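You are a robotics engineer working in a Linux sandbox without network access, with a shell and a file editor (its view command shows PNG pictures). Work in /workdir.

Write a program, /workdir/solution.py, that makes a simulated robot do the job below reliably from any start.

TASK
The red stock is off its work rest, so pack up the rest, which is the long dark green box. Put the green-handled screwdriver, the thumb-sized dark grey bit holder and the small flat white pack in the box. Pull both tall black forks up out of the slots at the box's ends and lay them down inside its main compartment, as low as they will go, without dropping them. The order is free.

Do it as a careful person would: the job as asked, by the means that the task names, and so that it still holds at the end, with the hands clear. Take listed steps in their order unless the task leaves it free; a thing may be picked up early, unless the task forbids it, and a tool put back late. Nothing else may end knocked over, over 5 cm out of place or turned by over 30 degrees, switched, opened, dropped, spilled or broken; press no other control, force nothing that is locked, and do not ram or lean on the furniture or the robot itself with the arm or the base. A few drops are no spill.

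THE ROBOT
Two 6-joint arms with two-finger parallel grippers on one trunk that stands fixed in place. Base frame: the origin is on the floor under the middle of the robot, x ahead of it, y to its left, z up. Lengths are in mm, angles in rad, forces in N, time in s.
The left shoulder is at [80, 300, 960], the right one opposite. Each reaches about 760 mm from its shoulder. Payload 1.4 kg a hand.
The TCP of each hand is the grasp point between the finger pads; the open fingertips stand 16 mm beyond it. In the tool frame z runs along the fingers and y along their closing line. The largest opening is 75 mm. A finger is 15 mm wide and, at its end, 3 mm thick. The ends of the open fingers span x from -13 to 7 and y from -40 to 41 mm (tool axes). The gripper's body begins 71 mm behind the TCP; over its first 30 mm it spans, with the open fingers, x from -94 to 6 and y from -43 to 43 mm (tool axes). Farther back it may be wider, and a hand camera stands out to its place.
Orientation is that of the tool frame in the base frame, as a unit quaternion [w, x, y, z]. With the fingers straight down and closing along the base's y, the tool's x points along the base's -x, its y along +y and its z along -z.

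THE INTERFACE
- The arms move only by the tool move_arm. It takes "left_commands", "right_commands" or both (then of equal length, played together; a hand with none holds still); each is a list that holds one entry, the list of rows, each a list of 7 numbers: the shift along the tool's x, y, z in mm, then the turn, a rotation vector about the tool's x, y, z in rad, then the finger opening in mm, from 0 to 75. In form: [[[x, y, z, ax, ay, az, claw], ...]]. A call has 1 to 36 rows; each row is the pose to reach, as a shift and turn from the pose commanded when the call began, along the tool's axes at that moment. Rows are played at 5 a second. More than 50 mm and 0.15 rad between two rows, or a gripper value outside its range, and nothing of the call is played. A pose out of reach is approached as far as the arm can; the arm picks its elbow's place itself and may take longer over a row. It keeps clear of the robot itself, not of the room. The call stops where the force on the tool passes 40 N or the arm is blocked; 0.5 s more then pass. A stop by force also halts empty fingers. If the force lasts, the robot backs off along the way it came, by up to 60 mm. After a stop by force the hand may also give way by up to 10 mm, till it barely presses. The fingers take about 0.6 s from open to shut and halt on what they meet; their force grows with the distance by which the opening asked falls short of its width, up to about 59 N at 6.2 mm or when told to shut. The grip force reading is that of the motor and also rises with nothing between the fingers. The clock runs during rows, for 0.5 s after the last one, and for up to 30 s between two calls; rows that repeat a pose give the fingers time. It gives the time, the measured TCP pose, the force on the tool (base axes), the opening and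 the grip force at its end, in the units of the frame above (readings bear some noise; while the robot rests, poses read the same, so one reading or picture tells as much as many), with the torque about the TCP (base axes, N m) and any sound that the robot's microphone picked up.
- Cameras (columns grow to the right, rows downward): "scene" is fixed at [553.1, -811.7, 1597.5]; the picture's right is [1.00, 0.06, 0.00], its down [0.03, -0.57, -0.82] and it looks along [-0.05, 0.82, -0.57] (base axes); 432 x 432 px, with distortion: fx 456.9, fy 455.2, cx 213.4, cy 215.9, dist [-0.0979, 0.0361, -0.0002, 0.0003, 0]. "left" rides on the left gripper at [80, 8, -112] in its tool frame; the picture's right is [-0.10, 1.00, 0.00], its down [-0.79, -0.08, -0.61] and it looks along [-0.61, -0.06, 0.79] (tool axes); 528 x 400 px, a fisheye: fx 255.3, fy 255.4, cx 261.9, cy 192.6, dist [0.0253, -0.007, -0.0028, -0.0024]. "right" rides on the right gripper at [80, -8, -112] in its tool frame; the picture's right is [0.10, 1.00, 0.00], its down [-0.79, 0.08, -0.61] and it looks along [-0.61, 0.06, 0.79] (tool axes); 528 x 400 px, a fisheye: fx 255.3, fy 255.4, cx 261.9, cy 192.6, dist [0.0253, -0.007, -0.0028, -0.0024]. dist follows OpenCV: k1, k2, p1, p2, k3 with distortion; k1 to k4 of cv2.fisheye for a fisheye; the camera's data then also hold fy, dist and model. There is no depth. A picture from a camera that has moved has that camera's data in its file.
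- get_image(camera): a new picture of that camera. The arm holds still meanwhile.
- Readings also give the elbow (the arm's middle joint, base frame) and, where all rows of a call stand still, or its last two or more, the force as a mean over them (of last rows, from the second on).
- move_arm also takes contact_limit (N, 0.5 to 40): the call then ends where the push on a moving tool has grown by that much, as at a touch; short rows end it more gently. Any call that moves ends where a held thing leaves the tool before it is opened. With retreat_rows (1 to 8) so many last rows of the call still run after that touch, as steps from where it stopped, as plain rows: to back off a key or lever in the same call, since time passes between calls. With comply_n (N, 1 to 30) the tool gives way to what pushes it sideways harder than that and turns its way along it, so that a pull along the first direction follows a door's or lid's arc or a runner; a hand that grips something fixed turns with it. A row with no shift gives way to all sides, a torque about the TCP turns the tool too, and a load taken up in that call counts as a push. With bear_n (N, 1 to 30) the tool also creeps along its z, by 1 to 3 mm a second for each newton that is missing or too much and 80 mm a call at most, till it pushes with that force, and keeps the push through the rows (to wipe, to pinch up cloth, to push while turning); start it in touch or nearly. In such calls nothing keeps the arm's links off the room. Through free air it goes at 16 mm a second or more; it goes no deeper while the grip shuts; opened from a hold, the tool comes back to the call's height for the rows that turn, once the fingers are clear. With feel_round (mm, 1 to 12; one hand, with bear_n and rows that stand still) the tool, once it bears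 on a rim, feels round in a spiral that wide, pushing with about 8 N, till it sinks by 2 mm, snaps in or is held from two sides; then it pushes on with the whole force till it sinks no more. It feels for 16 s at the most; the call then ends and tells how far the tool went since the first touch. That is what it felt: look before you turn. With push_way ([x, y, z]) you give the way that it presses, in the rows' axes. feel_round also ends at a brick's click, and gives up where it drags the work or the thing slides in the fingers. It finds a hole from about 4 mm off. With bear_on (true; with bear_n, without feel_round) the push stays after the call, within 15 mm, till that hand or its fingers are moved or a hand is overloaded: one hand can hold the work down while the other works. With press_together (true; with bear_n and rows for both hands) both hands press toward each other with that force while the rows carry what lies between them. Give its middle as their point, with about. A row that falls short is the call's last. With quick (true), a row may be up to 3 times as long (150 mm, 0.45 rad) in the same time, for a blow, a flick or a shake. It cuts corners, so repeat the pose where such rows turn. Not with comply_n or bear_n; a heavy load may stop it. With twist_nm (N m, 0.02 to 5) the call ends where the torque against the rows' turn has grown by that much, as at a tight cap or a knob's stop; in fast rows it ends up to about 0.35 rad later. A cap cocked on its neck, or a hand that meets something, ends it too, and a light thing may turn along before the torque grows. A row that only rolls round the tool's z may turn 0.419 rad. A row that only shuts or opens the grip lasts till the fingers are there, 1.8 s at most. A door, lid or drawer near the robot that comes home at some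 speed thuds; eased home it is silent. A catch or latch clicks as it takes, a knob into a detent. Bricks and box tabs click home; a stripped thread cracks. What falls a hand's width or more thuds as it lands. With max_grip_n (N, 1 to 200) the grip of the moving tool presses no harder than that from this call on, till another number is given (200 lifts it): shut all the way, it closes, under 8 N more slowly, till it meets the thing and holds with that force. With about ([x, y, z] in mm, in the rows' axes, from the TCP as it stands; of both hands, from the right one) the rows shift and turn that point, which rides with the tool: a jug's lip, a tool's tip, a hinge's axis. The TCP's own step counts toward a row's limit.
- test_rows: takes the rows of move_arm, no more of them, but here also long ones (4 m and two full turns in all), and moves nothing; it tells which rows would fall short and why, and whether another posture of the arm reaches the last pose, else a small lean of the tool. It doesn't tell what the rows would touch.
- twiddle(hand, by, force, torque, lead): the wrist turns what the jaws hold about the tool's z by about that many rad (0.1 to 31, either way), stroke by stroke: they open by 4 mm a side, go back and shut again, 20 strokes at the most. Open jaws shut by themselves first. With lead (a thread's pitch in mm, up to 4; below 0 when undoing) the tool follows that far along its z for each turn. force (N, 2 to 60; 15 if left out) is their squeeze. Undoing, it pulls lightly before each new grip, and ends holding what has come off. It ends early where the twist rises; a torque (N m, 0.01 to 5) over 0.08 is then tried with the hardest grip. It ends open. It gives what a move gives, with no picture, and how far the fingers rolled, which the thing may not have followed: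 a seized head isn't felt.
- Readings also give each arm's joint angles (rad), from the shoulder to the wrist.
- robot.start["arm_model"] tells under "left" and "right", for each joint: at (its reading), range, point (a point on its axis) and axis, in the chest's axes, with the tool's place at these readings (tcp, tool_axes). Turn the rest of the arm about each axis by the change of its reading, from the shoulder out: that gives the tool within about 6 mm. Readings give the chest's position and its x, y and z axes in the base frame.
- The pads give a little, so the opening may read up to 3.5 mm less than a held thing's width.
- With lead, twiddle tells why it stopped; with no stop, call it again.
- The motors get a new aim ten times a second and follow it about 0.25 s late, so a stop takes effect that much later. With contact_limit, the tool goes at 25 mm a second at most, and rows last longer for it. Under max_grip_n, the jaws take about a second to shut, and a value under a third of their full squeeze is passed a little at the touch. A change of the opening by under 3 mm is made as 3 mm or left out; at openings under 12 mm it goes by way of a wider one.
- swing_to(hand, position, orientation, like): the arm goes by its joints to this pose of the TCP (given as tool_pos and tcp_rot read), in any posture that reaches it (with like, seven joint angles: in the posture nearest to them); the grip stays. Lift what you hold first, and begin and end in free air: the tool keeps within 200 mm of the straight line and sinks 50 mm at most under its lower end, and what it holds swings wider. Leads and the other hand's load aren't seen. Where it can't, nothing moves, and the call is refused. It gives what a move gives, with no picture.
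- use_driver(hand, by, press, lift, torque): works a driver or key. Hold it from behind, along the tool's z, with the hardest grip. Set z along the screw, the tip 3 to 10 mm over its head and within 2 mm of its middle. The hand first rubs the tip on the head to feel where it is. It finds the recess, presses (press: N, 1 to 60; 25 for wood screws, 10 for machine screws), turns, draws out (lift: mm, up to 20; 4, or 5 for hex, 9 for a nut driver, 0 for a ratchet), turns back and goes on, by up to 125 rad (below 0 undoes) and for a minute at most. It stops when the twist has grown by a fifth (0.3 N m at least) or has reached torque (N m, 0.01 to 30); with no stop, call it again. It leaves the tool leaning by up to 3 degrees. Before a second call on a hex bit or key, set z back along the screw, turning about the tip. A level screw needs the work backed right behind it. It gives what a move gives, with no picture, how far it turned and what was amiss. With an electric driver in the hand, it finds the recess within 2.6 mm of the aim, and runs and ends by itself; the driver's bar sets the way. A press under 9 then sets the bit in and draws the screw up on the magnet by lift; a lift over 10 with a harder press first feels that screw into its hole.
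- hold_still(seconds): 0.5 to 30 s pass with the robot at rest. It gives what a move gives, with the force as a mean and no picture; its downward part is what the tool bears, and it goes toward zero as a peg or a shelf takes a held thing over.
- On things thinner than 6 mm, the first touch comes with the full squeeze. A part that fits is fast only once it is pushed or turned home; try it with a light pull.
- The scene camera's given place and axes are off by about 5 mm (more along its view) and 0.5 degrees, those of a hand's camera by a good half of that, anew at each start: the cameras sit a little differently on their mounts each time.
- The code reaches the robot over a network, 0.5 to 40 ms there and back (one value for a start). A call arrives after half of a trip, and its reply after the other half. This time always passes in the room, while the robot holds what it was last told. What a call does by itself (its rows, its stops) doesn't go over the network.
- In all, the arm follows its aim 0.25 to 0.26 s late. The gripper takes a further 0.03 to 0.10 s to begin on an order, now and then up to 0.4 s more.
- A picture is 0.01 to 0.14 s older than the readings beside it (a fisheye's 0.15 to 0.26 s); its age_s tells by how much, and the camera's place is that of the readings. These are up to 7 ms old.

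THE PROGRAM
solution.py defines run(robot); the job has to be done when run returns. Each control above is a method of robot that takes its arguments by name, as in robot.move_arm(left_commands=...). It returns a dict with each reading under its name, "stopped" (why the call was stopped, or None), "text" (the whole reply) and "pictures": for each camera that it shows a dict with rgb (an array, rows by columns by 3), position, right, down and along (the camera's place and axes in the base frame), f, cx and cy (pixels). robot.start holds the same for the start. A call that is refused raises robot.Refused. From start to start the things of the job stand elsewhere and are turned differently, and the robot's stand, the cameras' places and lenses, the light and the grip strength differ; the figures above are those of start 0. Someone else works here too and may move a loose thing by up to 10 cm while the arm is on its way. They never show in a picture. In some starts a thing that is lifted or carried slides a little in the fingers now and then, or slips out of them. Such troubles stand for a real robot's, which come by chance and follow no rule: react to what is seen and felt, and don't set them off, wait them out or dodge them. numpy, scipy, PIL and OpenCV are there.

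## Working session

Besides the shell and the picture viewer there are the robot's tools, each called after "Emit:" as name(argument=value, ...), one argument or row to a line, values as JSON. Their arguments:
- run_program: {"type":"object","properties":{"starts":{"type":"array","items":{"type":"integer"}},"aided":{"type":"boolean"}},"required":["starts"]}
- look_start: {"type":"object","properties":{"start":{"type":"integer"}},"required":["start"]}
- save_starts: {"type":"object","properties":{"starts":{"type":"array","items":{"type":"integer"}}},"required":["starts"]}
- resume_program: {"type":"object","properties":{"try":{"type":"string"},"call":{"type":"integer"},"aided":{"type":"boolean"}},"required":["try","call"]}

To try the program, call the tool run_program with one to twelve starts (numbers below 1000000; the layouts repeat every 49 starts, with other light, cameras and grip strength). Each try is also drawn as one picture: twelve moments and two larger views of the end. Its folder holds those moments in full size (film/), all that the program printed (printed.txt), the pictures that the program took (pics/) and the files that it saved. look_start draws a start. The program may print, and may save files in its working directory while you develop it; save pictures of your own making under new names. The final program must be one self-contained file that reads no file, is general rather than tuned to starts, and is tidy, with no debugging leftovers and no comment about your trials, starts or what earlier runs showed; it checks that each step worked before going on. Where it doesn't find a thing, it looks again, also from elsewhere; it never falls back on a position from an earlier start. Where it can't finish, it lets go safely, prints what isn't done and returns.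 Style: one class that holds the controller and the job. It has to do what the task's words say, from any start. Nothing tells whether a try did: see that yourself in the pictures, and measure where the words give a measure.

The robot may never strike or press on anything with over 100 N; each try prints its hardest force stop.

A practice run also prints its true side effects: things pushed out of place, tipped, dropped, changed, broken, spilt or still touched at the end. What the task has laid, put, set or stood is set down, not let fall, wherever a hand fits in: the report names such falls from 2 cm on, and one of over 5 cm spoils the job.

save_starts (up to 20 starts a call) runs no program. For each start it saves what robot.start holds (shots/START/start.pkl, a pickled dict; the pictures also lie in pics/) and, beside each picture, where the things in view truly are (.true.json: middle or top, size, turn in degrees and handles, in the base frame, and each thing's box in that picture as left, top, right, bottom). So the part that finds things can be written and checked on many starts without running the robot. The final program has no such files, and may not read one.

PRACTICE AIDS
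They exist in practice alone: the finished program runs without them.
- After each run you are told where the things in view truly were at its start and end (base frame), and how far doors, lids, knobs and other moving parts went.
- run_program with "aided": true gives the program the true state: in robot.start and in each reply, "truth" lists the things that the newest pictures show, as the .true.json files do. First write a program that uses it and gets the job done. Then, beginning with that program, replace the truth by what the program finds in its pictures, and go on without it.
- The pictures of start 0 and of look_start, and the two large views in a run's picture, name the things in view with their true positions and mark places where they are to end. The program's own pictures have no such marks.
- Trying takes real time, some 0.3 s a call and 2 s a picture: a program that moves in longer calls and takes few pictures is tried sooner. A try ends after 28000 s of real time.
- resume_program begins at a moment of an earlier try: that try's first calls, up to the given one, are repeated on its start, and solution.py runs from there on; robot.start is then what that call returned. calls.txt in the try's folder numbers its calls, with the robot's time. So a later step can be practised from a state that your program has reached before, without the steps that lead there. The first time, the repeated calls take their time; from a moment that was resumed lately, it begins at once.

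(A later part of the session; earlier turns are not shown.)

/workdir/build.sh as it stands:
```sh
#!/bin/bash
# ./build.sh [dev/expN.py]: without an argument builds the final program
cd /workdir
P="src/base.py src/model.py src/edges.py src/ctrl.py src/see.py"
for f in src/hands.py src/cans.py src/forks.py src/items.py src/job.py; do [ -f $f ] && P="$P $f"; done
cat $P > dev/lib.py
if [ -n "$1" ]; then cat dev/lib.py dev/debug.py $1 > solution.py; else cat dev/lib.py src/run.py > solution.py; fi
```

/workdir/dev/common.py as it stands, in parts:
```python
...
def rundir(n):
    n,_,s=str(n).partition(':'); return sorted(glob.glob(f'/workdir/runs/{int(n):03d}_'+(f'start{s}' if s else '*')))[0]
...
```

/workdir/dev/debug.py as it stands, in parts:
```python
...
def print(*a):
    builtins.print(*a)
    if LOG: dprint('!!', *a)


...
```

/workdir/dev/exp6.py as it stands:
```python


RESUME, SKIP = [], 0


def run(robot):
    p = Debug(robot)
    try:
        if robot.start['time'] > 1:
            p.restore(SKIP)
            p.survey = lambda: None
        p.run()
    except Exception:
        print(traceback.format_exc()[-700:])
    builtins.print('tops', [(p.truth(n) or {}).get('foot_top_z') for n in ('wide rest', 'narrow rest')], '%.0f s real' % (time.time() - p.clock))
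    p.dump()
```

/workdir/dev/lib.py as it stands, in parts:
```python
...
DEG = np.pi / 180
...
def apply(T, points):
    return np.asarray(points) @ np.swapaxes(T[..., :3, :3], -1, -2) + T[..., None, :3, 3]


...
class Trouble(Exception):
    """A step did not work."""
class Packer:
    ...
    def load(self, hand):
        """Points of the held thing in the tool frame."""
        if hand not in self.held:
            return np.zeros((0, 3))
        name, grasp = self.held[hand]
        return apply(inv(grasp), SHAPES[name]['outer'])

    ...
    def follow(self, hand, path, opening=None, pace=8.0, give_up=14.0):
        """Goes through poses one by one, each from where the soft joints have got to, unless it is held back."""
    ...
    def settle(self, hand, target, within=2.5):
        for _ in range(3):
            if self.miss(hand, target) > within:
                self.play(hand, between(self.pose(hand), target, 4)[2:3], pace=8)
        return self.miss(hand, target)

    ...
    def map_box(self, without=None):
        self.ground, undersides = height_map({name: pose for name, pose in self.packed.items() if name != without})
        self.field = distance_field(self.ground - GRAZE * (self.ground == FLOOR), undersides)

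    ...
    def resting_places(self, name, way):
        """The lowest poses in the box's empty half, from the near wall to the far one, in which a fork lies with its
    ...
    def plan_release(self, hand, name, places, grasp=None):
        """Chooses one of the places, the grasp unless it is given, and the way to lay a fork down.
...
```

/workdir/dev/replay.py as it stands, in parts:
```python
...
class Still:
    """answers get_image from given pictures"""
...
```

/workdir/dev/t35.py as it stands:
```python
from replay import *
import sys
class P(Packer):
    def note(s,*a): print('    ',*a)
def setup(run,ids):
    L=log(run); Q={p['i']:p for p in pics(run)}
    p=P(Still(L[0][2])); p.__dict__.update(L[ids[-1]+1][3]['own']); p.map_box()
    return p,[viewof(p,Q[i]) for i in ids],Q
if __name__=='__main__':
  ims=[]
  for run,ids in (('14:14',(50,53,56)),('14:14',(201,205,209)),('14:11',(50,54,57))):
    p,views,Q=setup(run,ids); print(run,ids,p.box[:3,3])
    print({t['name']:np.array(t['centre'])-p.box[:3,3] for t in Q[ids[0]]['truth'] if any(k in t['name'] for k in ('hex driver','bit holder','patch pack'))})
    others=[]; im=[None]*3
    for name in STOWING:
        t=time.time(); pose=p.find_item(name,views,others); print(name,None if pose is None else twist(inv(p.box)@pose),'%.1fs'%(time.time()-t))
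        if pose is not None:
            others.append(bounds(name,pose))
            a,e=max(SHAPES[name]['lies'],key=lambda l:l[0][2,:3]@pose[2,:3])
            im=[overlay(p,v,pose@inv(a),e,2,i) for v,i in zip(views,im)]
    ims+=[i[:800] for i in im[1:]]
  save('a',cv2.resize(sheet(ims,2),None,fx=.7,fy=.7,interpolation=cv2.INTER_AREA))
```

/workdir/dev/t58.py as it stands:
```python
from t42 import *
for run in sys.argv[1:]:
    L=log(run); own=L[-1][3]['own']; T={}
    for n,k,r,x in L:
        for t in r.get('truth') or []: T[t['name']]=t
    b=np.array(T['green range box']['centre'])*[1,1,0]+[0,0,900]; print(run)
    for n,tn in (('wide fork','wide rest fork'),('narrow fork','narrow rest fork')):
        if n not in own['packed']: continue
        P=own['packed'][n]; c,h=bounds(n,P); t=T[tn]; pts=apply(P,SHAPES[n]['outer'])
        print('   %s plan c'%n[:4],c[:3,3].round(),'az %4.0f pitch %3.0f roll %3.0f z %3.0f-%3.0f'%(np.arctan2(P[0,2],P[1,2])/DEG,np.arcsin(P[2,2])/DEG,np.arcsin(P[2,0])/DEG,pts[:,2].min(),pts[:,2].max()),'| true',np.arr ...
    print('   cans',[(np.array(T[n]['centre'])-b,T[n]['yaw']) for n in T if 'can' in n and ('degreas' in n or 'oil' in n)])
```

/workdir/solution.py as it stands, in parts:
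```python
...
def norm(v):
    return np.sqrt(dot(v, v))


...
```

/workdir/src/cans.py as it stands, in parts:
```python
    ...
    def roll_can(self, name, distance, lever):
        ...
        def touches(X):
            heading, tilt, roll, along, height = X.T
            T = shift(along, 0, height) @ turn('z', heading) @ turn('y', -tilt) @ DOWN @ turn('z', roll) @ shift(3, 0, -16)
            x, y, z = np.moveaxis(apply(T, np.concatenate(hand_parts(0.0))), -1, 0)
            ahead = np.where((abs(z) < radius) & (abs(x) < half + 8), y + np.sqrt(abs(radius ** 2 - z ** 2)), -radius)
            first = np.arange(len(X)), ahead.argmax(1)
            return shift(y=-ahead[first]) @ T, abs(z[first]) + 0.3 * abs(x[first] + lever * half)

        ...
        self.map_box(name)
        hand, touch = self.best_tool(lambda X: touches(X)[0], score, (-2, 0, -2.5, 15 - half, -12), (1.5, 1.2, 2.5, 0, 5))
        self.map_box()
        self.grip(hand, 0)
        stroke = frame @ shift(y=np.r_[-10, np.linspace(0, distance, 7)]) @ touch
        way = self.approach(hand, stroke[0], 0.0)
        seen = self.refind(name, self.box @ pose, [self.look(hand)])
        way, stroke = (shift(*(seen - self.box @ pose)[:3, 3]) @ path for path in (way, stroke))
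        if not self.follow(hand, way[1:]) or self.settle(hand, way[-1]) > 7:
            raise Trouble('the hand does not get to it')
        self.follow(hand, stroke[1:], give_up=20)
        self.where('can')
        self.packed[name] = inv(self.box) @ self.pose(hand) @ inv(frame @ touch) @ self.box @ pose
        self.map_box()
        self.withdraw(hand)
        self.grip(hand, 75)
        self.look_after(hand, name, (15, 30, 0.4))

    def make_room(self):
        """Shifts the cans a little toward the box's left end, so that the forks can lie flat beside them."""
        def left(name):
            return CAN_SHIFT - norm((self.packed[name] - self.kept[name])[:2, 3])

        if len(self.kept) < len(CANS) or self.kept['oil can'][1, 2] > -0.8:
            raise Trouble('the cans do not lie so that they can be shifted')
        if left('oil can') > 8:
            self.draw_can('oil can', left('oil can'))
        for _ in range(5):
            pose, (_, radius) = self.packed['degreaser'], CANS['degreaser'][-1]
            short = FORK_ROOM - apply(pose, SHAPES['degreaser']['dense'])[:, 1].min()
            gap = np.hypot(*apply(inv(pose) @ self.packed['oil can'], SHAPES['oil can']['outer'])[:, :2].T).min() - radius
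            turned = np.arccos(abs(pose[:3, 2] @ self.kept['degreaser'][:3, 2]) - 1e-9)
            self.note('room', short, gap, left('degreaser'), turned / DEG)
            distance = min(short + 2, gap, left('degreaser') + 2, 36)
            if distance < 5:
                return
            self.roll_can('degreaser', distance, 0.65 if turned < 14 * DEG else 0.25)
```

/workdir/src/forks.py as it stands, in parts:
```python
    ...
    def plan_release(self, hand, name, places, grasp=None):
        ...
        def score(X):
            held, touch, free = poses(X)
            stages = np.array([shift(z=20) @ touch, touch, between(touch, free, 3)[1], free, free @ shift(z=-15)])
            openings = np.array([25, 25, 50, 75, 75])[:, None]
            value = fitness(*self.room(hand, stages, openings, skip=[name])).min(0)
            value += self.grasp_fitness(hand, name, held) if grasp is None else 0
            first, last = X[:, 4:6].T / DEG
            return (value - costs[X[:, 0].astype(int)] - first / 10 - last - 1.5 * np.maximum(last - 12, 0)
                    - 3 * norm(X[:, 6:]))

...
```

```bash
cd /workdir && python3 - <<'EOF'
import re
s=open('src/cans.py').read()
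s=s.replace("abs(z[first]) + 0.3 * abs(x[first] + lever * half)","abs(z[first]) + 0.3 * abs(along + lever * half)")
s=s.replace("""        if not self.follow(hand, way[1:]) or self.settle(hand, way[-1]) > 7:
            raise Trouble('the hand does not get to it')
        self.follow(hand, stroke""","""        if not self.follow(hand, way[1:]) or self.settle(hand, way[-1]) > 11:
            raise Trouble('the hand does not get to it')
        self.follow(hand, stroke""")
s=s.replace("for _ in range(5):","for _ in range(4):").replace("if distance < 5:","if distance < 6.5:")
open('src/cans.py','w').write(s)
EOF
./build.sh dev/exp6.py
cat > dev/t72.py <<'EOF'
from t35 import *
import pickle
run=sys.argv[1]; name=sys.argv[2]+' fork'
N=pickle.load(open(rundir(run)+'/notes.pkl','rb'))
i=[n[0] for n in N['release'] if n[1]==name][0]
L=log(run); p=P(Still(L[i][2] if 'time' in L[i][2] else L[0][2])); p.__dict__.update(L[i][3]['own']); p.map_box(); p.note=lambda *a:None
print({k:(T[:3,3].round(),round(np.arctan2(T[1,2],T[0,2])/DEG)) for k,T in p.packed.items()})
for way in (1,-1):
    R,c=p.resting_places(name,way)
    for k in range(len(R)):
        out=[]
        for hand in sys.argv[3:]:
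            out.append('%s %6.1f'%(hand,p.plan_release(hand,name,(R[k:k+1],c[k:k+1]))['value']+c[k]))
        print(way,apply(R[k],[[0,0,100]])[0].round(),'cost %.1f'%c[k],*out,flush=True)
EOF
cd dev && OMP_NUM_THREADS=1 timeout 550 python3 t72.py 20:135 wide right
```

```text
{'degreaser': (array([15., 29., 38.]), -159), 'oil can': (array([  7., 148.,  42.]), -92), 'screwdriver': (array([  90., -134.,   24.]), 96), 'bit holder': (array([-60., 147.,  37.]), 79), 'pack': (array([-59.,  94.,  38.]), 4)}
1 [   0. -123.   24.] cost 24.3 right  -35.0
1 [   5. -125.   24.] cost 25.5 right  -28.6
1 [  10. -125.   24.] cost 27.7 right  -21.8
1 [  15. -122.   34.] cost 37.9 right  -16.8
1 [  20. -125.   36.] cost 45.0 right  -11.6
1 [  25. -117.   49.] cost 58.5 right   -9.4
1 [  30. -115.   51.] cost 62.0 right   -8.7
1 [  35. -115.   53.] cost 64.5 right   -8.1
1 [  40. -115.   53.] cost 70.3 right   -7.9
1 [  45. -120.   51.] cost 75.3 right   -7.6
-1 [   0. -108.   48.] cost 56.0 right  -16.4
-1 [   5. -108.   46.] cost 54.1 right  -16.5
-1 [  10. -110.   44.] cost 51.4 right  -15.0
-1 [  15. -110.   45.] cost 51.7 right  -13.0
-1 [  20. -112.   47.] cost 55.2 right   -9.8
-1 [  25. -112.   49.] cost 56.8 right   -8.8
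-1 [  30. -118.   36.] cost 52.1 right   -9.3
-1 [  35. -118.   38.] cost 43.4 right   -9.0
-1 [  40. -118.   38.] cost 42.7 right   -8.9
-1 [  45. -115.   38.] cost 48.9 right   -8.8
```

```bash
cd /workdir && python3 - <<'EOF'
s=open('src/forks.py').read()
s=s.replace("""            return (value - costs[X[:, 0].astype(int)] - first / 10 - last - 1.5 * np.maximum(last - 12, 0)
                    - 3 * norm(X[:, 6:]))""","""            value -= first / 10 + last + 1.5 * np.maximum(last - 12, 0) + 3 * norm(X[:, 6:])
            return value - 1.5 * costs[X[:, 0].astype(int)]""")
open('src/forks.py','w').write(s)
EOF
./build.sh dev/exp6.py; python3 -c "import ast;ast.parse(open('solution.py').read())"
```

```text
(no output)
```

Emit:
run_program(
  starts=[126,132,166,138],
  aided=true,
)

```text
start 126: the program ran to its end; ended at 981 s after 506 calls; force stops 0; side effects: none; picture: runs/021_start126/film.png
truly, at the start (base frame, mm): green hex driver middle [371.0, 136.0, 911.0], turned -90.0 degrees; green range box middle [630.0, -40.0, 957.0], turned -90.0 degrees; grey bit holder middle [391.0, -138.0, 926.0], turned -88.0 degrees; white patch pack middle [449.0, -262.0, 925.0], turned 92.0 degrees; narrow rest fork middle [628.0, -300.0, 1065.0], turned -90.0 degrees; wide rest fork middle [628.0, 213.0, 1059.0], turned -90.0 degrees; yellow rag middle [440.0, 415.0, 946.0], its own corners [[429.0, 346.0, 933.0], [426.0, 465.0, 902.0], [459.0, 464.0, 901.0], [488.0, 388.0, 972.0]], 42% lying open; bore solvent bottle middle [450.0, 400.0, 940.0], turned -90.0 degrees; top tool unit drawer middle [562.0, 365.0, 779.0], slid to 0.0 (shut 0.0, open 475.0); gun oil spray can middle [634.0, 76.0, 942.0], turned -3.0 degrees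; job card middle [622.0, 530.0, 900.0], its own corners [[581.0, 591.0, 900.0], [587.0, 465.0, 900.0], [663.0, 469.0, 900.0], [657.0, 595.0, 900.0]], 100% lying open; steel parts tray middle [650.0, -520.0, 909.0], turned -94.0 degrees
truly, at the end (base frame, mm): green hex driver middle [717.0, -155.0, 923.0], turned 175.0 degrees; green range box middle [630.0, -40.0, 957.0], turned -90.0 degrees; grey bit holder middle [561.0, 104.0, 938.0], turned -40.0 degrees; white patch pack middle [586.0, 30.0, 937.0], turned -180.0 degrees; narrow rest fork middle [650.0, -156.0, 949.0], turned -93.0 degrees; wide rest fork middle [650.0, -154.0, 924.0], turned 109.0 degrees; yellow rag middle [440.0, 415.0, 946.0], its own corners [[429.0, 346.0, 933.0], [426.0, 465.0, 902.0], [459.0, 464.0, 901.0], [488.0, 388.0, 972.0]], 42% lying open; bore solvent bottle middle [450.0, 400.0, 940.0], turned -90.0 degrees
truly, parts that move: top tool unit drawer slides from 0 (shut) to 475 (open) mm: 0 at the start, 0 to 0 on the way, 0 at the end; oil spray button slides from 0 (shut) to 3 (open) mm: -0 at the start, -0 to -0 on the way, -0 at the end; left counter cupboard door turns from 0 (shut) to 108 (open) degrees: 0 at the start, 0 to 0 on the way, 0 at the end
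All is packed.
tops [[912.0, 937.0], [937.0, 962.0]] 1010 s real

start 132: the program ran to its end; ended at 963 s after 525 calls; force stops 0; side effects: none; picture: runs/021_start132/film.png
truly, at the start (base frame, mm): green hex driver middle [371.0, 286.0, 911.0], turned -90.0 degrees; green range box middle [630.0, 110.0, 957.0], turned -90.0 degrees; grey bit holder middle [452.0, 42.0, 926.0], turned -100.0 degrees; white patch pack middle [405.0, -107.0, 925.0], turned -4.0 degrees; narrow rest fork middle [628.0, -150.0, 1065.0], turned -90.0 degrees; wide rest fork middle [628.0, 363.0, 1059.0], turned -90.0 degrees; bore solvent bottle middle [450.0, 550.0, 940.0], turned -90.0 degrees; yellow rag middle [440.0, 565.0, 946.0], its own corners [[429.0, 496.0, 933.0], [426.0, 615.0, 902.0], [459.0, 614.0, 901.0], [488.0, 538.0, 972.0]], 42% lying open; gun oil spray can middle [634.0, 226.0, 942.0], turned -3.0 degrees; barrelled rifle action middle [402.0, -847.0, 919.0], turned -90.0 degrees; red rifle stock middle [509.0, -742.0, 923.0], turned -90.0 degrees; oil spray button middle [630.0, 146.0, 942.0], slid to -0.0 (shut 0.0, open 3.0); white degreaser can middle [648.0, 107.0, 938.0], turned -64.0 degrees; top tool unit drawer middle [562.0, 515.0, 779.0], slid to 0.0 (shut 0.0, open 475.0); flat black jag case middle [706.0, 241.0, 923.0], turned -90.0 degrees; steel parts tray middle [650.0, -370.0, 909.0], turned -94.0 degrees
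truly, at the end (base frame, mm): green hex driver middle [725.0, -39.0, 923.0], turned -179.0 degrees; green range box middle [630.0, 110.0, 957.0], turned -90.0 degrees; grey bit holder middle [565.0, 180.0, 938.0], turned -100.0 degrees; white patch pack middle [563.0, 232.0, 937.0], turned 1.0 degrees; narrow rest fork middle [666.0, -1.0, 949.0], turned -64.0 degrees; wide rest fork middle [650.0, -6.0, 924.0], turned -56.0 degrees; yellow rag middle [440.0, 565.0, 946.0], its own corners [[429.0, 496.0, 933.0], [426.0, 615.0, 902.0], [459.0, 614.0, 901.0], [488.0, 538.0, 972.0]], 42% lying open; bore solvent bottle middle [450.0, 550.0, 940.0], turned -90.0 degrees
truly, parts that move: oil spray button slides from 0 (shut) to 3 (open) mm: -0 at the start, -0 to -0 on the way, -0 at the end; top tool unit drawer slides from 0 (shut) to 475 (open) mm: 0 at the start, 0 to 0 on the way, 0 at the end; second tool unit drawer slides from 0 (shut) to 475 (open) mm: 0 at the start, 0 to 0 on the way, 0 at the end; left counter cupboard door turns from 0 (shut) to 108 (open) degrees: 0 at the start, 0 to 0 on the way, 0 at the end
All is packed.
tops [[912.0, 937.0], [937.0, 962.0]] 987 s real

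start 166: the program ran to its end; ended at 869 s after 465 calls; force stops 0; side effects: none; picture: runs/021_start166/film.png
truly, at the start (base frame, mm): green hex driver middle [371.0, 236.0, 911.0], turned -90.0 degrees; green range box middle [630.0, 60.0, 957.0], turned -90.0 degrees; grey bit holder middle [442.0, 140.0, 926.0], turned -51.0 degrees; white patch pack middle [351.0, -209.0, 925.0], turned 4.0 degrees; narrow rest fork middle [628.0, -200.0, 1065.0], turned -90.0 degrees; wide rest fork middle [628.0, 313.0, 1059.0], turned -90.0 degrees; bore solvent bottle middle [450.0, 500.0, 940.0], turned -90.0 degrees; yellow rag middle [440.0, 515.0, 946.0], its own corners [[429.0, 446.0, 933.0], [426.0, 565.0, 902.0], [459.0, 564.0, 901.0], [488.0, 488.0, 972.0]], 42% lying open; gun oil spray can middle [634.0, 176.0, 942.0], turned -3.0 degrees; oil spray button middle [630.0, 96.0, 942.0], slid to -0.0 (shut 0.0, open 3.0); top tool unit drawer middle [562.0, 465.0, 779.0], slid to 0.0 (shut 0.0, open 475.0); barrelled rifle action middle [402.0, -897.0, 919.0], turned -90.0 degrees; red rifle stock middle [509.0, -792.0, 923.0], turned -90.0 degrees; white degreaser can middle [648.0, 57.0, 938.0], turned -64.0 degrees; flat black jag case middle [706.0, 191.0, 923.0], turned -90.0 degrees; steel parts tray middle [650.0, -420.0, 909.0], turned -94.0 degrees
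truly, at the end (base frame, mm): green hex driver middle [720.0, 23.0, 923.0], turned -177.0 degrees; green range box middle [630.0, 60.0, 957.0], turned -90.0 degrees; grey bit holder middle [549.0, 203.0, 938.0], turned 45.0 degrees; white patch pack middle [575.0, 138.0, 937.0], turned 89.0 degrees; narrow rest fork middle [665.0, -55.0, 949.0], turned -69.0 degrees; wide rest fork middle [651.0, -57.0, 924.0], turned -56.0 degrees; yellow rag middle [440.0, 515.0, 946.0], its own corners [[429.0, 446.0, 933.0], [426.0, 565.0, 902.0], [459.0, 564.0, 901.0], [488.0, 488.0, 972.0]], 42% lying open; bore solvent bottle middle [450.0, 500.0, 940.0], turned -90.0 degrees
truly, parts that move: oil spray button slides from 0 (shut) to 3 (open) mm: -0 at the start, -0 to -0 on the way, -0 at the end; top tool unit drawer slides from 0 (shut) to 475 (open) mm: 0 at the start, 0 to 0 on the way, 0 at the end; second tool unit drawer slides from 0 (shut) to 475 (open) mm: 0 at the start, 0 to 0 on the way, 0 at the end
making room: it is no longer where it was
making room: it is no longer where it was
making room: it is no longer where it was
All is packed.
tops [[912.0, 937.0], [937.0, 962.0]] 932 s real

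start 138: the program ran to its end; ended at 1177 s after 600 calls; force stops 0; side effects: none; picture: runs/021_start138/film.png
truly, at the start (base frame, mm): green hex driver middle [421.0, 186.0, 911.0], turned -90.0 degrees; green range box middle [680.0, 10.0, 957.0], turned -90.0 degrees; grey bit holder middle [510.0, 107.0, 926.0], turned -124.0 degrees; white patch pack middle [471.0, 6.0, 925.0], turned -13.0 degrees; narrow rest fork middle [678.0, -250.0, 1065.0], turned -90.0 degrees; wide rest fork middle [678.0, 263.0, 1059.0], turned -90.0 degrees; bore solvent bottle middle [500.0, 450.0, 940.0], turned -90.0 degrees; yellow rag middle [490.0, 465.0, 946.0], its own corners [[479.0, 396.0, 933.0], [476.0, 515.0, 902.0], [509.0, 514.0, 901.0], [538.0, 438.0, 972.0]], 42% lying open; top tool unit drawer middle [612.0, 415.0, 779.0], slid to 0.0 (shut 0.0, open 475.0); second tool unit drawer middle [612.0, 415.0, 635.0], slid to 0.0 (shut 0.0, open 475.0); gun oil spray can middle [684.0, 126.0, 942.0], turned -3.0 degrees; right counter cupboard door middle [414.0, -482.0, 511.0], turned to 0.0 degrees (shut 0.0, open 108.0); steel parts tray middle [700.0, -470.0, 909.0], turned -94.0 degrees; left counter cupboard door middle [414.0, -86.0, 511.0], turned to 0.0 degrees (shut 0.0, open 108.0)
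truly, at the end (base frame, mm): green hex driver middle [732.0, -102.0, 923.0], turned 173.0 degrees; green range box middle [680.0, 10.0, 957.0], turned -90.0 degrees; grey bit holder middle [616.0, 159.0, 938.0], turned -127.0 degrees; white patch pack middle [626.0, 115.0, 937.0], turned 89.0 degrees; narrow rest fork middle [732.0, -105.0, 948.0], turned 179.0 degrees; wide rest fork middle [663.0, -100.0, 924.0], turned 56.0 degrees; yellow rag middle [490.0, 465.0, 946.0], its own corners [[479.0, 396.0, 933.0], [476.0, 515.0, 902.0], [509.0, 514.0, 901.0], [538.0, 438.0, 972.0]], 42% lying open; bore solvent bottle middle [500.0, 450.0, 940.0], turned -90.0 degrees
truly, parts that move: top tool unit drawer slides from 0 (shut) to 475 (open) mm: 0 at the start, 0 to 0 on the way, 0 at the end; second tool unit drawer slides from 0 (shut) to 475 (open) mm: 0 at the start, 0 to 0 on the way, 0 at the end; right counter cupboard door turns from 0 (shut) to 108 (open) degrees: 0 at the start, 0 to 0 on the way, 0 at the end; left counter cupboard door turns from 0 (shut) to 108 (open) degrees: 0 at the start, 0 to 0 on the way, 0 at the end; oil spray button slides from 0 (shut) to 3 (open) mm: -0 at the start, -0 to -0 on the way, -0 at the end
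making room: the hand does not get to it
making room: the hand does not get to it
All is packed.
tops [[912.0, 937.0], [913.0, 984.0]] 1168 s real
```

```bash
cd /workdir && for s in 166 138; do echo == $s; grep -nE '# room|# tool|look after|!!|refind (deg|oil)|= white degr|release|lowered|= (wide|narrow)|hand over' runs/021_start$s/debug.txt | cut -c1-150 | awk '!/= white/ || prev !~ /= white/ {print} {prev=$0}' | head -70; done
```

```text
== 166
57:   # tool left -1.8707566066680648 [ 0.  32.9  0.5  0.   2.9]
62:   # refind oil can 0.5263157894736842 [-2.5 -1.7  0.3  0.   0.   0.4]
81:   = white degreaser can  [18. -3. 38.] {'yaw': -64.0, 'tilt': 90, 'foot_top_z': [902.0, 973.0]}
95:   # look after oil can 0.7088607594936709 [  2.  152.6  12.    0.    0.  -94.6]
99:   = white degreaser can  [18. -3. 38.] {'yaw': -64.0, 'tilt': 90, 'foot_top_z': [902.0, 973.0]}
101:   # room 49.246374342209194 40.43561140153801 38.0 0.002562345120281331
102:   # tool right -0.03028568357784458 [  0.3   0.7   2.  -40.3  -1. ]
108:   # refind degreaser 0.6363636363636364 [ 0.8 -1.9 -0.8 -0.   0.  -0.3]
126:   = white degreaser can  [ 5. 24. 38.] {'yaw': 115.0, 'tilt': 90, 'foot_top_z': [911.0, 965.0]}
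140:   # look after degreaser 0.7 [13.3 25.7 12.  -0.   0.  23.1]
142:   = white degreaser can  [ 5. 24. 38.] {'yaw': 115.0, 'tilt': 90, 'foot_top_z': [911.0, 965.0]}
146:   # room 22.53431394547214 15.188990404171555 12.160598351048566 3.362262042947301
147:   # tool right -0.0058336052194054135 [  0.2   0.6   2.  -40.3  -0.7]
152:   # refind degreaser 0.5303030303030303 [ 0.4 -3.8 -0.6  0.   0.   1.6]
171:   = white degreaser can  [ 5. 26. 38.] {'yaw': 111.0, 'tilt': 90, 'foot_top_z': [908.0, 968.0]}
185:   # look after degreaser 0.7241379310344828 [11.6 28.7 12.  -0.   0.  21.1]
187:   = white degreaser can  [ 5. 26. 38.] {'yaw': 111.0, 'tilt': 90, 'foot_top_z': [908.0, 968.0]}
191:   # room 17.89400961511691 11.954973099635339 8.743585066521646 5.348306878580246
192:   # tool right -0.011374463116985822 [  1.    1.   -0.6 -40.3  -5.4]
197:   # refind degreaser 0.0 [ 6.1 -8.   0.   0.   0.   1.8]
198:!! making room: it is no longer where it was
199:   # room 17.89400961511691 11.954973099635339 8.743585066521646 5.348306878580246
200:   # tool right -0.011374463116985822 [  1.    1.   -0.6 -40.3  -5.4]
205:   # refind degreaser 0.15151515151515152 [ 0.1 -7.8 -0.2 -0.   0.   5.8]
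206:!! making room: it is no longer where it was
207:   # room 17.89400961511691 11.954973099635339 8.743585066521646 5.348306878580246
208:   # tool right -0.011374463116985822 [  1.    1.   -0.6 -40.3  -5.4]
213:   # refind degreaser 0.24242424242424243 [-0.5 -7.  -0.5  0.  -0.   4.9]
214:!! making room: it is no longer where it was
281:   # lowered 9.044411359294507
296:   # look after screwdriver 0.3333333333333333 [ 87.4 -65.   12.    0.   -0.   92.6]
298:   = white degreaser can  [ 5. 26. 38.] {'yaw': 111.0, 'tilt': 90, 'foot_top_z': [908.0, 968.0]}
305:   # look after screwdriver 0.3416666666666667 [ 85.9 -65.4  12.   -0.   -0.   93.7]
308:   = white degreaser can  [ 5. 26. 38.] {'yaw': 111.0, 'tilt': 90, 'foot_top_z': [908.0, 968.0]}
362:   # lowered 1.8460157364475858
422:   # lowered 2.2606098045509095
440:   # release wide fork right 1.0 -61.17575298631149 [ 1.7 43.8 39.2 14.2 38.2 11.9 21.2 22.6 -6.1] [[   5.  -125.    24.5]]
441:   # release wide fork right -1.0 -70.29851738325638 [ 8.6 99.9 28.7  2.8 39.6  4.  -1.2 17.9 -1.3] [[  40.  -115.    37.7]]
442:   # release wide fork left 1.0 -59.948493695126515 [  1.1 134.   39.4  20.4  45.6   9.   -7.   21.8 -13.9] [[   5.  -125.    24.5]]
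443:   # release wide fork left -1.0 -273.0771239914783 [  7.8 127.3  41.8  -5.6  37.2   8.7 -22.1  21.2 -18.9] [[  35.  -115.    37.7]]
468:   # release wide fork left 1.0 -58.652599729305514 [  1.8  44.3  31.8 -15.9  46.7   8.   -7.1  21.6 -13. ] [[   5.  -125.    24.5]]
469:   # release wide fork left -1.0 -4671.918036631732 [  7.5 117.4  22.5 -15.3  49.3   4.  -12.8  -2.3  -0.7] [[  35.  -115.    37.7]]
486:   # lowered 1.9055245981543585
487:   = narrow rest fork     [  -2. -259.  165.] {'yaw': -90.0, 'tilt': 0, 'foot_top_z': [950.0, 1181.0]}
488:   = wide rest fork       [  33. -113.   62.] {'yaw': 8.0, 'tilt': 89, 'foot_top_z': [912.0, 1013.0]}
513:   = narrow rest fork     [  -2. -260.  165.] {'yaw': -90.0, 'tilt': 0, 'foot_top_z': [950.0, 1181.0]}
514:   = wide rest fork       [  22. -118.   24.] {'yaw': -66.0, 'tilt': 90, 'foot_top_z': [912.0, 937.0]}
515:   # release narrow fork left 1.0 -100.4682212489808 [ 7.2 99.5 31.3 16.9 17.9  4.   1.1 13.6  0.3] [[  35.  -117.5   60.8]]
516:   # release narrow fork left -1.0 -101.95858937435897 [  7.7 100.4  25.7  -9.1  16.9   4.   -2.   11.    2.4] [[ 35.  -90.   61.8]]
517:   # release narrow fork right 1.0 -100.63300074094782 [  7.4 100.2  26.6  12.8  18.7   4.    0.8  14.    6.4] [[  35.  -117.5   60.8]]
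518:   # release narrow fork right -1.0 -101.91770491898974 [  7.8 100.2  29.6  13.6  17.2   4.   -2.    9.9   2.1] [[ 35.  -90.   61.8]]
545:   # release narrow fork right 1.0 -100.52212471444486 [  7.8 150.5  39.7 -21.8  18.1   4.    2.2  14.4   2. ] [[  35.  -117.5   60.8]]
546:   # release narrow fork right -1.0 -101.92247040825099 [  7.2  91.3  32.7 -19.4  17.2   4.   -0.1  10.3   1.4] [[ 35.  -90.   61.8]]
565:   # lowered 4.494106337186743
566:   = narrow rest fork     [  45. -104.   82.] {'yaw': -8.0, 'tilt': 85, 'foot_top_z': [939.0, 1025.0]}
567:   = wide rest fork       [  22. -118.   24.] {'yaw': -63.0, 'tilt': 90, 'foot_top_z': [912.0, 937.0]}
589:   = narrow rest fork     [  35. -115.   49.] {'yaw': -69.0, 'tilt': 90, 'foot_top_z': [937.0, 962.0]}
590:   = wide rest fork       [  21. -117.   24.] {'yaw': -56.0, 'tilt': 90, 'foot_top_z': [912.0, 937.0]}
591:!! All is packed.
== 138
56:   # tool left -9.062204091187011 [ 1.8 34.6 -0.7 -0.2  8. ]
61:   # refind oil can 0.5882352941176471 [-0.   2.6  0.1 -0.  -0.   0.7]
67:!! making room: the hand does not get to it
74:   # tool left -9.062204091187011 [ 1.8 34.6 -0.7 -0.2  8. ]
79:   # refind oil can 0.6176470588235294 [-0.2  3.2  0.3 -0.  -0.   0.2]
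98:   = white degreaser can  [18. -3. 38.] {'yaw': -64.0, 'tilt': 90, 'foot_top_z': [902.0, 973.0]}
113:   # look after oil can 0.5833333333333334 [  3.4 150.4  12.    0.    0.  -92.4]
117:   = white degreaser can  [18. -2. 38.] {'yaw': -64.0, 'tilt': 90, 'foot_top_z': [902.0, 973.0]}
119:   # room 47.14861075553447 36.74799983835636 38.0 0.0025623454047587783
120:   # tool right -11.080754223030906 [  0.5   1.1  -0.6 -32.1   0.7]
126:   # refind degreaser 0.7272727272727273 [ 4.3  7.4 -0.4 -0.  -0.   1.6]
134:!! making room: the hand does not get to it
144:   # room 47.14861075553447 36.74799983835636 38.0 0.0025623454047587783
145:   # tool right -11.080754223030906 [  0.5   1.1  -0.6 -32.1   0.7]
150:   # refind degreaser 0.696969696969697 [ 4.   7.1 -0.3  0.  -0.   1.7]
168:   = white degreaser can  [ 8. 25. 38.] {'yaw': -69.0, 'tilt': 90, 'foot_top_z': [908.0, 968.0]}
182:   # look after degreaser 0.696969696969697 [  13.6   27.4   12.    -0.    -0.  -159. ]
184:   = white degreaser can  [ 8. 25. 38.] {'yaw': -69.0, 'tilt': 90, 'foot_top_z': [908.0, 968.0]}
188:   # room 19.115724256828177 10.131398175820024 10.456869960870375 5.152377703693522
189:   # tool left -7.77752070797266 [ -1.2   1.1   0.6 -39.8  -2.4]
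195:   # refind degreaser 0.7 [-3.  -3.3 -0.  -0.   0.   0.1]
212:   = white degreaser can  [ 9. 32. 38.] {'yaw': -76.0, 'tilt': 90, 'foot_top_z': [908.0, 967.0]}
226:   # look after degreaser 0.7272727272727273 [  14.5   37.7   12.    -0.     0.  -166.1]
229:   = white degreaser can  [ 9. 32. 38.] {'yaw': -76.0, 'tilt': 90, 'foot_top_z': [908.0, 968.0]}
232:   # room 2.488743664303101 0.9897122541547319 1.5163124176790461 12.256953271195318
309:   # lowered 2.4028521035212376
392:   # lowered 8.897601133528665
408:   # look after screwdriver 0.35 [  87.  -136.5   12.    -0.    -0.    98.3]
410:   = white degreaser can  [ 9. 32. 38.] {'yaw': -76.0, 'tilt': 90, 'foot_top_z': [908.0, 968.0]}
417:   # look after screwdriver 0.325 [  87.1 -137.5   12.    -0.    -0.    98.3]
419:   = white degreaser can  [ 9. 32. 38.] {'yaw': -76.0, 'tilt': 90, 'foot_top_z': [908.0, 968.0]}
498:   # lowered 5.2245651838251295
558:   # lowered 3.867869314562852
575:   # release wide fork right 1.0 -76.03744115837416 [ 1.3 40.  38.6  8.9 37.6 19.4 15.7 15.2  6.5] [[   5.  -122.5   24.5]]
576:   # release wide fork right -1.0 -66.48024879550061 [  7.8 100.4  34.5   1.   44.8   4.    4.2  16.9   4.8] [[  35.  -110.    37.7]]
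577:   # release wide fork left 1.0 -90.62850550550199 [  7.4 141.   38.    8.5  40.4   7.8 -14.1  17.4  -8.3] [[  35.  -120.    37.7]]
578:   # release wide fork left -1.0 -808.1988159379944 [  6.7 130.   41.9  -7.   36.6   5.8 -18.5  21.7  -2.9] [[  30.  -107.5   37.1]]
603:   # release wide fork left 1.0 -315.8425508022734 [  6.5 105.1  39.  -17.2  36.5   4.    0.8  10.5 -16.3] [[  30.  -120.    37.5]]
604:   # release wide fork left -1.0 -2481.773116925333 [ 6.4 44.6 22.   8.8 33.4  4.  -0.1 -0.2 -0.1] [[  30.  -107.5   37.1]]
605:   # hand over -5.240320065033779 [-116.9   33.   212.8   -4.6    2.9   53.9]
634:   # release wide fork right 1.0 -79.44931981321933 [  8.3 146.9  22.8  43.6  40.2   6.2   3.4  15.8  -1.6] [[  40.  -120.    37.7]]
635:   # release wide fork right -1.0 -66.31070286385702 [  7.4 131.9  38.9  15.4  40.1   4.    6.6  22.    7.4] [[  35.  -110.    37.7]]
653:   # lowered 3.629711095512382
654:   = narrow rest fork     [  -2. -259.  165.] {'yaw': -90.0, 'tilt': 0, 'foot_top_z': [950.0, 1181.0]}
655:   = wide rest fork       [  50. -114.   72.] {'yaw': 1.0, 'tilt': 88, 'foot_top_z': [932.0, 1013.0]}
680:   = narrow rest fork     [  -2. -259.  165.] {'yaw': -90.0, 'tilt': 0, 'foot_top_z': [950.0, 1181.0]}
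681:   = wide rest fork       [  51. -108.   40.] {'yaw': 173.0, 'tilt': 88, 'foot_top_z': [912.0, 969.0]}
682:   # release narrow fork left 1.0 -116.20107356972203 [ 8.3 99.6 27.3 14.  21.4  4.   3.3 11.1 -4.2] [[ 40.  -57.5  76.1]]
683:   # release narrow fork left -1.0 -114.4200110958034 [  9.2  61.5  29.6 -29.4  34.2   8.5  -7.5  17.5  10.3] [[  45.  -100.    65.7]]
684:   # release narrow fork right 1.0 -116.93038385411158 [  9.3 100.1  32.5   8.6  28.6   4.    2.4  13.1   4.6] [[  45.  -120.    70.7]]
685:   # release narrow fork right -1.0 -110.63575974317655 [  9.4 100.5  35.6   9.6  32.8   6.4  -5.9  14.4  -0.4] [[  45.  -100.    65.7]]
710:   # release narrow fork right 1.0 -116.87618538219206 [  9.6  52.4  32.6 -22.1  28.2   4.    0.8  12.9   4.7] [[  45.  -120.    70.7]]
711:   # release narrow fork right -1.0 -110.56969543752525 [  9.9 124.4  38.9 -10.   32.9   6.4  -6.3  12.9   0.8] [[  45.  -100.    65.7]]
727:   # lowered 3.765120501088033
728:   = narrow rest fork     [  56. -112.   97.] {'yaw': -178.0, 'tilt': 89, 'foot_top_z': [965.0, 1029.0]}
729:   = wide rest fork       [  51. -107.   40.] {'yaw': 173.0, 'tilt': 88, 'foot_top_z': [912.0, 969.0]}
754:   = narrow rest fork     [  52. -115.   48.] {'yaw': 179.0, 'tilt': 91, 'foot_top_z': [913.0, 984.0]}
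755:   = wide rest fork       [ -17. -110.   24.] {'yaw': 56.0, 'tilt': 90, 'foot_top_z': [912.0, 937.0]}
756:!! All is packed.
```

```bash
cd /workdir && for s in 126 132; do echo == $s; grep -nE '# room|# tool|look after|!!|= white degr' runs/021_start$s/debug.txt | cut -c1-120 | awk '!/= white/ || prev !~ /= white/ {print} {prev=$0}' | head -70; done; cd dev; python3 t58.py 21:126 21:132 21:166 21:138
```

```text
== 126
57:   # tool left -5.7131511688232415 [ 1.4 35.  -0.6 -0.2  8. ]
78:   = white degreaser can  [18. -3. 38.] {'yaw': -64.0, 'tilt': 90, 'foot_top_z': [902.0, 973.0]}
93:   # look after oil can 0.5918367346938775 [ -0.5 148.8  12.    0.    0.  -90.9]
97:   = white degreaser can  [18. -3. 38.] {'yaw': -64.0, 'tilt': 90, 'foot_top_z': [902.0, 973.0]}
99:   # room 49.79073199752981 35.0701635583924 38.0 0.002562344835803852
100:   # tool right -0.00496418554093161 [  0.3   0.6   2.2 -40.3  -2.1]
122:   = white degreaser can  [ 6. 25. 38.] {'yaw': -70.0, 'tilt': 90, 'foot_top_z': [911.0, 965.0]}
136:   # look after degreaser 0.4393939393939394 [19.8 27.6 12.   0.   0.  21.3]
138:   = white degreaser can  [ 7. 22. 38.] {'yaw': -69.0, 'tilt': 90, 'foot_top_z': [908.0, 968.0]}
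142:   # room 19.131378811192114 11.325692460219777 11.575649711127035 5.272326628021972
143:   # tool right -0.0030616118245355038 [  0.4   0.6   2.3 -40.3  -2.4]
167:   = white degreaser can  [ 6. 27. 38.] {'yaw': -72.0, 'tilt': 90, 'foot_top_z': [911.0, 965.0]}
181:   # look after degreaser 0.5625 [12.9 27.3 12.   0.  -0.  19.4]
183:   = white degreaser can  [ 7. 24. 38.] {'yaw': -71.0, 'tilt': 90, 'foot_top_z': [908.0, 968.0]}
187:   # room 17.852010753489292 9.29051006417194 10.816543333221336 7.123423039492493
188:   # tool right -0.000829895959998339 [  0.4   0.6   2.1 -40.3  -1.6]
209:   = white degreaser can  [ 5. 29. 38.] {'yaw': 115.0, 'tilt': 90, 'foot_top_z': [912.0, 964.0]}
223:   # look after degreaser 0.2727272727272727 [23.1 36.5 12.  -0.  -0.  19.9]
225:   = white degreaser can  [ 5. 29. 38.] {'yaw': 114.0, 'tilt': 90, 'foot_top_z': [912.0, 964.0]}
233:   # look after degreaser 0.36363636363636365 [22.3 35.4 12.  -0.  -0.  19.2]
235:   = white degreaser can  [ 5. 29. 38.] {'yaw': 114.0, 'tilt': 90, 'foot_top_z': [912.0, 964.0]}
239:   # room 9.526128200969694 4.764504362336311 3.7102796098265927 7.345804643734951
325:   # look after screwdriver 0.45 [  85.2  -84.3   12.     0.    -0.  -102.4]
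327:   = white degreaser can  [ 5. 29. 38.] {'yaw': 114.0, 'tilt': 90, 'foot_top_z': [912.0, 964.0]}
636:!! All is packed.
== 132
57:   # tool left -1.4732947912756174 [0.7 0.7 0.5 0.2 4.8]
79:   = white degreaser can  [18. -3. 38.] {'yaw': -64.0, 'tilt': 90, 'foot_top_z': [902.0, 973.0]}
93:   # look after oil can 0.6666666666666666 [-10.8 155.1  12.    0.    0.  -92.9]
97:   = white degreaser can  [18. -3. 38.] {'yaw': -64.0, 'tilt': 90, 'foot_top_z': [902.0, 973.0]}
99:   # room 50.25611911778598 47.50365776510979 38.0 0.002562344835803852
100:   # tool right -0.02917075620589031 [  0.4   0.7   2.2 -40.4  -2.7]
123:   = white degreaser can  [ 9. 20. 38.] {'yaw': -67.0, 'tilt': 90, 'foot_top_z': [908.0, 968.0]}
136:   # look after degreaser 0.696969696969697 [16.1 19.3 12.   0.   0.  22.8]
138:   = white degreaser can  [ 9. 20. 38.] {'yaw': -67.0, 'tilt': 90, 'foot_top_z': [908.0, 968.0]}
142:   # room 28.76199987930603 28.367200080872763 18.54202136540402 3.42051662045444
143:   # tool right -0.008060379660055439 [  0.9   1.   -0.6 -40.3  -5.9]
167:   = white degreaser can  [ 5. 29. 38.] {'yaw': 108.0, 'tilt': 90, 'foot_top_z': [908.0, 968.0]}
182:   # look after degreaser 0.7878787878787878 [12.3 27.5 12.   0.   0.  18. ]
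184:   = white degreaser can  [ 5. 29. 38.] {'yaw': 108.0, 'tilt': 90, 'foot_top_z': [908.0, 968.0]}
188:   # room 16.333451227464376 18.868360177881534 9.516363754064344 8.283528942198812
189:   # tool right -0.006121718060056835 [  0.7   0.9   2.3 -40.3  -3.7]
213:   = white degreaser can  [ 4. 32. 38.] {'yaw': 106.0, 'tilt': 90, 'foot_top_z': [907.0, 969.0]}
227:   # look after degreaser 0.8181818181818182 [12.7 28.7 12.  -0.   0.  15.6]
229:   = white degreaser can  [ 5. 31. 38.] {'yaw': 106.0, 'tilt': 90, 'foot_top_z': [908.0, 968.0]}
233:   # room 12.99615443297792 17.52324068142648 8.518549980200547 10.665586953499568
234:   # tool right -0.014829390485487613 [  1.    1.   -0.6 -40.3  -5.7]
258:   = white degreaser can  [ 5. 31. 38.] {'yaw': 105.0, 'tilt': 90, 'foot_top_z': [908.0, 968.0]}
273:   # look after degreaser 0.7727272727272727 [11.9 29.2 12.  -0.   0.  14.7]
275:   = white degreaser can  [ 5. 31. 38.] {'yaw': 105.0, 'tilt': 90, 'foot_top_z': [908.0, 968.0]}
362:   # look after screwdriver 0.26666666666666666 [  95.3 -116.4   12.    -0.     0.   -86.2]
364:   = white degreaser can  [ 5. 31. 38.] {'yaw': 105.0, 'tilt': 90, 'foot_top_z': [908.0, 968.0]}
371:   # look after screwdriver 0.3103448275862069 [  94.2 -116.8   12.     0.    -0.   -88.7]
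373:   = white degreaser can  [ 5. 31. 38.] {'yaw': 105.0, 'tilt': 90, 'foot_top_z': [908.0, 968.0]}
661:!! All is packed.
21:126
   wide plan c [  -0. -111.   24.] az   -3 pitch   0 roll   0 z  12- 37 | true [  20. -114.   24.] {'yaw': 109.0, 'tilt': 90, 'foot_top_z': [912.0, 937.0]}
   narr plan c [   3. -112.   56.] az   -9 pitch   3 roll   0 z  37- 74 | true [  20. -116.   49.] {'yaw': -93.0, 'tilt': 90, 'foot_top_z': [937.0, 962.0]}
   cans [(array([  8., 149.,  43.]), -1.0), (array([ 4., 33., 38.]), 104.0)]
21:132
   wide plan c [   4. -116.   24.] az   -9 pitch   0 roll   0 z  12- 37 | true [  20. -116.   24.] {'yaw': -56.0, 'tilt': 90, 'foot_top_z': [912.0, 937.0]}
   narr plan c [  35. -102.   61.] az    0 pitch   3 roll -10 z  33- 88 | true [  36. -111.   49.] {'yaw': -64.0, 'tilt': 90, 'foot_top_z': [937.0, 962.0]}
   cans [(array([ -4., 153.,  43.]), -3.0), (array([ 4., 32., 38.]), 103.0)]
21:166
   wide plan c [   4. -116.   24.] az   -9 pitch   0 roll   0 z  12- 37 | true [  21. -117.   24.] {'yaw': -56.0, 'tilt': 90, 'foot_top_z': [912.0, 937.0]}
   narr plan c [  35. -102.   62.] az    0 pitch   5 roll  -6 z  35- 89 | true [  35. -115.   49.] {'yaw': -69.0, 'tilt': 90, 'foot_top_z': [937.0, 962.0]}
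   cans [(array([  6., 152.,  43.]), -5.0), (array([ 3., 29., 38.]), 106.0)]
21:138
   wide plan c [  35. -119.   38.] az -180 pitch   0 roll  14 z  12- 63 | true [ -17. -110.   24.] {'yaw': 56.0, 'tilt': 90, 'foot_top_z': [912.0, 937.0]}
   narr plan c [  45. -116.   66.] az -180 pitch   0 roll  14 z  40- 91 | true [  52. -115.   48.] {'yaw': 179.0, 'tilt': 91, 'foot_top_z': [913.0, 984.0]}
   cans [(array([  7., 149.,  43.]), -3.0), (array([ 7., 35., 38.]), -83.0)]
```

```bash
cd /workdir && cat dev/replay.py | head -40; sed -n 190,198p runs/021_start166/debug.txt | cut -c1-170; sed -n 56,72p runs/021_start138/debug.txt | cut -c1-170;  sed -n 120,136p runs/021_start138/debug.txt | cut -c1-170
```

```text
import time
from common import *
from lib import *
np.set_printoptions(precision=1,suppress=True,linewidth=200)
class Still:
    """answers get_image from given pictures"""
    def __init__(s,start): s.start=start; s.pics=start['pictures']
    def hold_still(s,**k): return {}
    def get_image(s,camera): return dict(pictures={camera:s.pics[camera]})
def viewof(p,pic):
    p.state=pic['state']; p.robot.pics={pic['cam']:pic}; return p.look(pic['cam'])
def show(p):
    for c,w in p.error.items(): print('  ',c,w[:6]/DEG,'mount',w[6:9],w[9:]/DEG)
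def twist(T): return to_twist(T)*[1,1,1,1/DEG,1/DEG,1/DEG]
def overlay(p,v,pose,edges,k=2,im=None,col=(255,0,0),g=.6):
    im=up(gam(v['rgb'],g),k) if im is None else im
    px,out,seen=silhouette(v,inv(p.eyes([v])[0])@pose,edges)
    for u in ((px[seen]+.5)*k-.5): cv2.circle(im,tuple(np.round(u).astype(int).tolist()),k//2,col,-1)
    return im
def tint(v):
    im=gam(v['rgb']).copy(); im[v['mask']==0,0]=160; return im
   = flat black jag case  [ 76. 132.  23.] {'yaw': -90.0, 'tilt': 0, 'foot_top_z': [912.0, 934.0]}
   # room 17.89400961511691 11.954973099635339 8.743585066521646 5.348306878580246
   # tool right -0.011374463116985822 [  1.    1.   -0.6 -40.3  -5.4]
156  360s r n 3 at [-39.4  -7.  155.7] q [ 29.  50.  35.  49.  83. 104.] F [-0.4, -0.2, 0.3] w 0.0 40.1  
157  369s r n 34 at [-25.5 -43.9 137.1] q [ 23.  51.  37.  44.  45. -74.] F [-9.1, -1.9, -1.9] w 0.0 40.0  
158  370s hold_still {'seconds': 0.7}
159  371s get_image {'camera': 'right'}
   # refind degreaser 0.0 [ 6.1 -8.   0.   0.   0.   1.8]
!! making room: it is no longer where it was
   # tool left -9.062204091187011 [ 1.8 34.6 -0.7 -0.2  8. ]
 53  167s l n 3 at [-420.4  381.4  265.3] q [-27. -25.  85.  79.  91.   0.] F [-0.2, -0.3, 0.4] w 75.0 0.1  
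 54  176s l n 21 at [-25.4  98.5 141. ] q [ 14.  48.  37.  55.  99. 102.] F [-8.2, 3.1, -2.9] w 75.0 0.2  
 55  176s hold_still {'seconds': 0.7}
 56  178s get_image {'camera': 'left'}
   # refind oil can 0.5882352941176471 [-0.   2.6  0.1 -0.  -0.   0.7]
 57  179s l n 4 at [-19.1  94.3 128. ] q [ 14.  51.  33.  56. 100. 103.] F [-8.2, 2.7, -3.9] w 75.0 0.1  
 58  180s l n 4 at [-18.1  95.1 111.3] q [ 14.  53.  34.  56.  99. 103.] F [5.3, -2.5, 2.2] w 75.0 0.0  
 59  180s l n 3 at [-19.9  94.8  99.5] q [ 14.  53.  35.  56. 101. 103.] F [-3.1, 0.8, -1.0] w 75.0 0.1  
 60  181s l n 3 at [-15.4  89.8  88.5] q [ 16.  55.  33.  56. 103. 104.] F [-7.1, 3.6, -3.0] w 75.0 0.0  
 61  182s l n 4 at [-17.   88.7  61.9] q [ 16.  57.  35.  55. 106. 104.] F [8.7, -2.0, 2.1] w 75.0 0.0  
!! making room: the hand does not get to it
 62  184s l n 4 at [-17.6  90.4  63.5] q [ 16.  56.  36.  54. 103. 103.] F [6.5, -2.2, -0.1] w 75.0 0.1  
 63  185s l n 5 at [-20.9  95.8  86.1] q [ 14.  53.  37.  55. 101. 103.] F [8.7, -4.8, 2.5] w 75.0 0.0  
 64  186s l n 3 at [-22.1  98.2  94.3] q [ 14.  52.  38.  55.  99. 103.] F [10.0, -3.8, 2.9] w 75.0 0.1  
 65  186s l n 4 at [-21.6 100.1 118.3] q [ 13.  51.  36.  56.  98. 102.] F [-3.0, 1.2, -2.7] w 75.0 0.2  
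 66  187s l n 2 at [-21.6  99.8 119.9] q [ 13.  50.  36.  55.  97. 102.] F [7.0, -3.1, 1.7] w 75.0 0.0  
   # tool right -11.080754223030906 [  0.5   1.1  -0.6 -32.1   0.7]
103  252s l n 26 at [-420.4  369.6  265.1] q [-25. -26.  86.  80.  90.   0.] F [1.4, -1.6, 1.6] w 75.0 0.0  
104  255s r n 3 at [-458.5 -407.8  264.1] q [-26. -26.  86.  79.  89.  -1.] F [0.7, -1.2, 1.1] w 0.0 40.9  
105  263s r n 28 at [  9.3 -48.9 128.9] q [ 18.  59.  37.  14.  53. -47.] F [0.6, 0.0, 2.8] w 0.0 40.2  
106  264s hold_still {'seconds': 0.7}
107  265s get_image {'camera': 'right'}
   # refind degreaser 0.7272727272727273 [ 4.3  7.4 -0.4 -0.  -0.   1.6]
108  267s r n 5 at [ 15.8 -52.7 114.1] q [ 18.  60.  37.  13.  53. -48.] F [-1.0, -0.4, 0.9] w 0.0 40.1  
109  267s r n 4 at [ 15.7 -56.1  95.8] q [ 18.  62.  37.  15.  54. -49.] F [-2.0, -0.9, 0.5] w 0.0 40.8  
110  268s r n 3 at [ 18.3 -58.6  86.9] q [ 18.  62.  37.  15.  56. -49.] F [-3.3, -0.6, 0.6] w 0.0 40.5  
111  269s r n 4 at [ 17.5 -60.8  74.2] q [ 18.  63.  37.  16.  57. -50.] F [-2.1, -0.2, 1.3] w 0.0 40.7  
112  270s r n 3 at [ 18.8 -64.3  61.8] q [ 18.  64.  35.  18.  58. -50.] F [-3.0, -0.9, 0.8] w 0.0 41.1  
113  270s r n 3 at [ 16.1 -67.1  50.4] q [ 18.  66.  33.  22.  58. -52.] F [-0.1, 0.2, 1.0] w 0.0 40.4  
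114  271s r n 3 at [  9.3 -66.1  25.8] q [ 18.  67.  33.  24.  58. -53.] F [-1.1, -0.3, 0.0] w 0.0 40.3  
!! making room: the hand does not get to it
115  274s r n 5 at [ 10.  -69.9  23.6] q [ 19.  66.  35.  24.  61. -55.] F [-7.8, -2.2, -1.7] w 0.0 40.7  
116  275s r n 6 at [ 16.1 -66.8  46.5] q [ 18.  66.  34.  22.  60. -53.] F [0.1, 0.7, -1.8] w 0.0 40.7  
```

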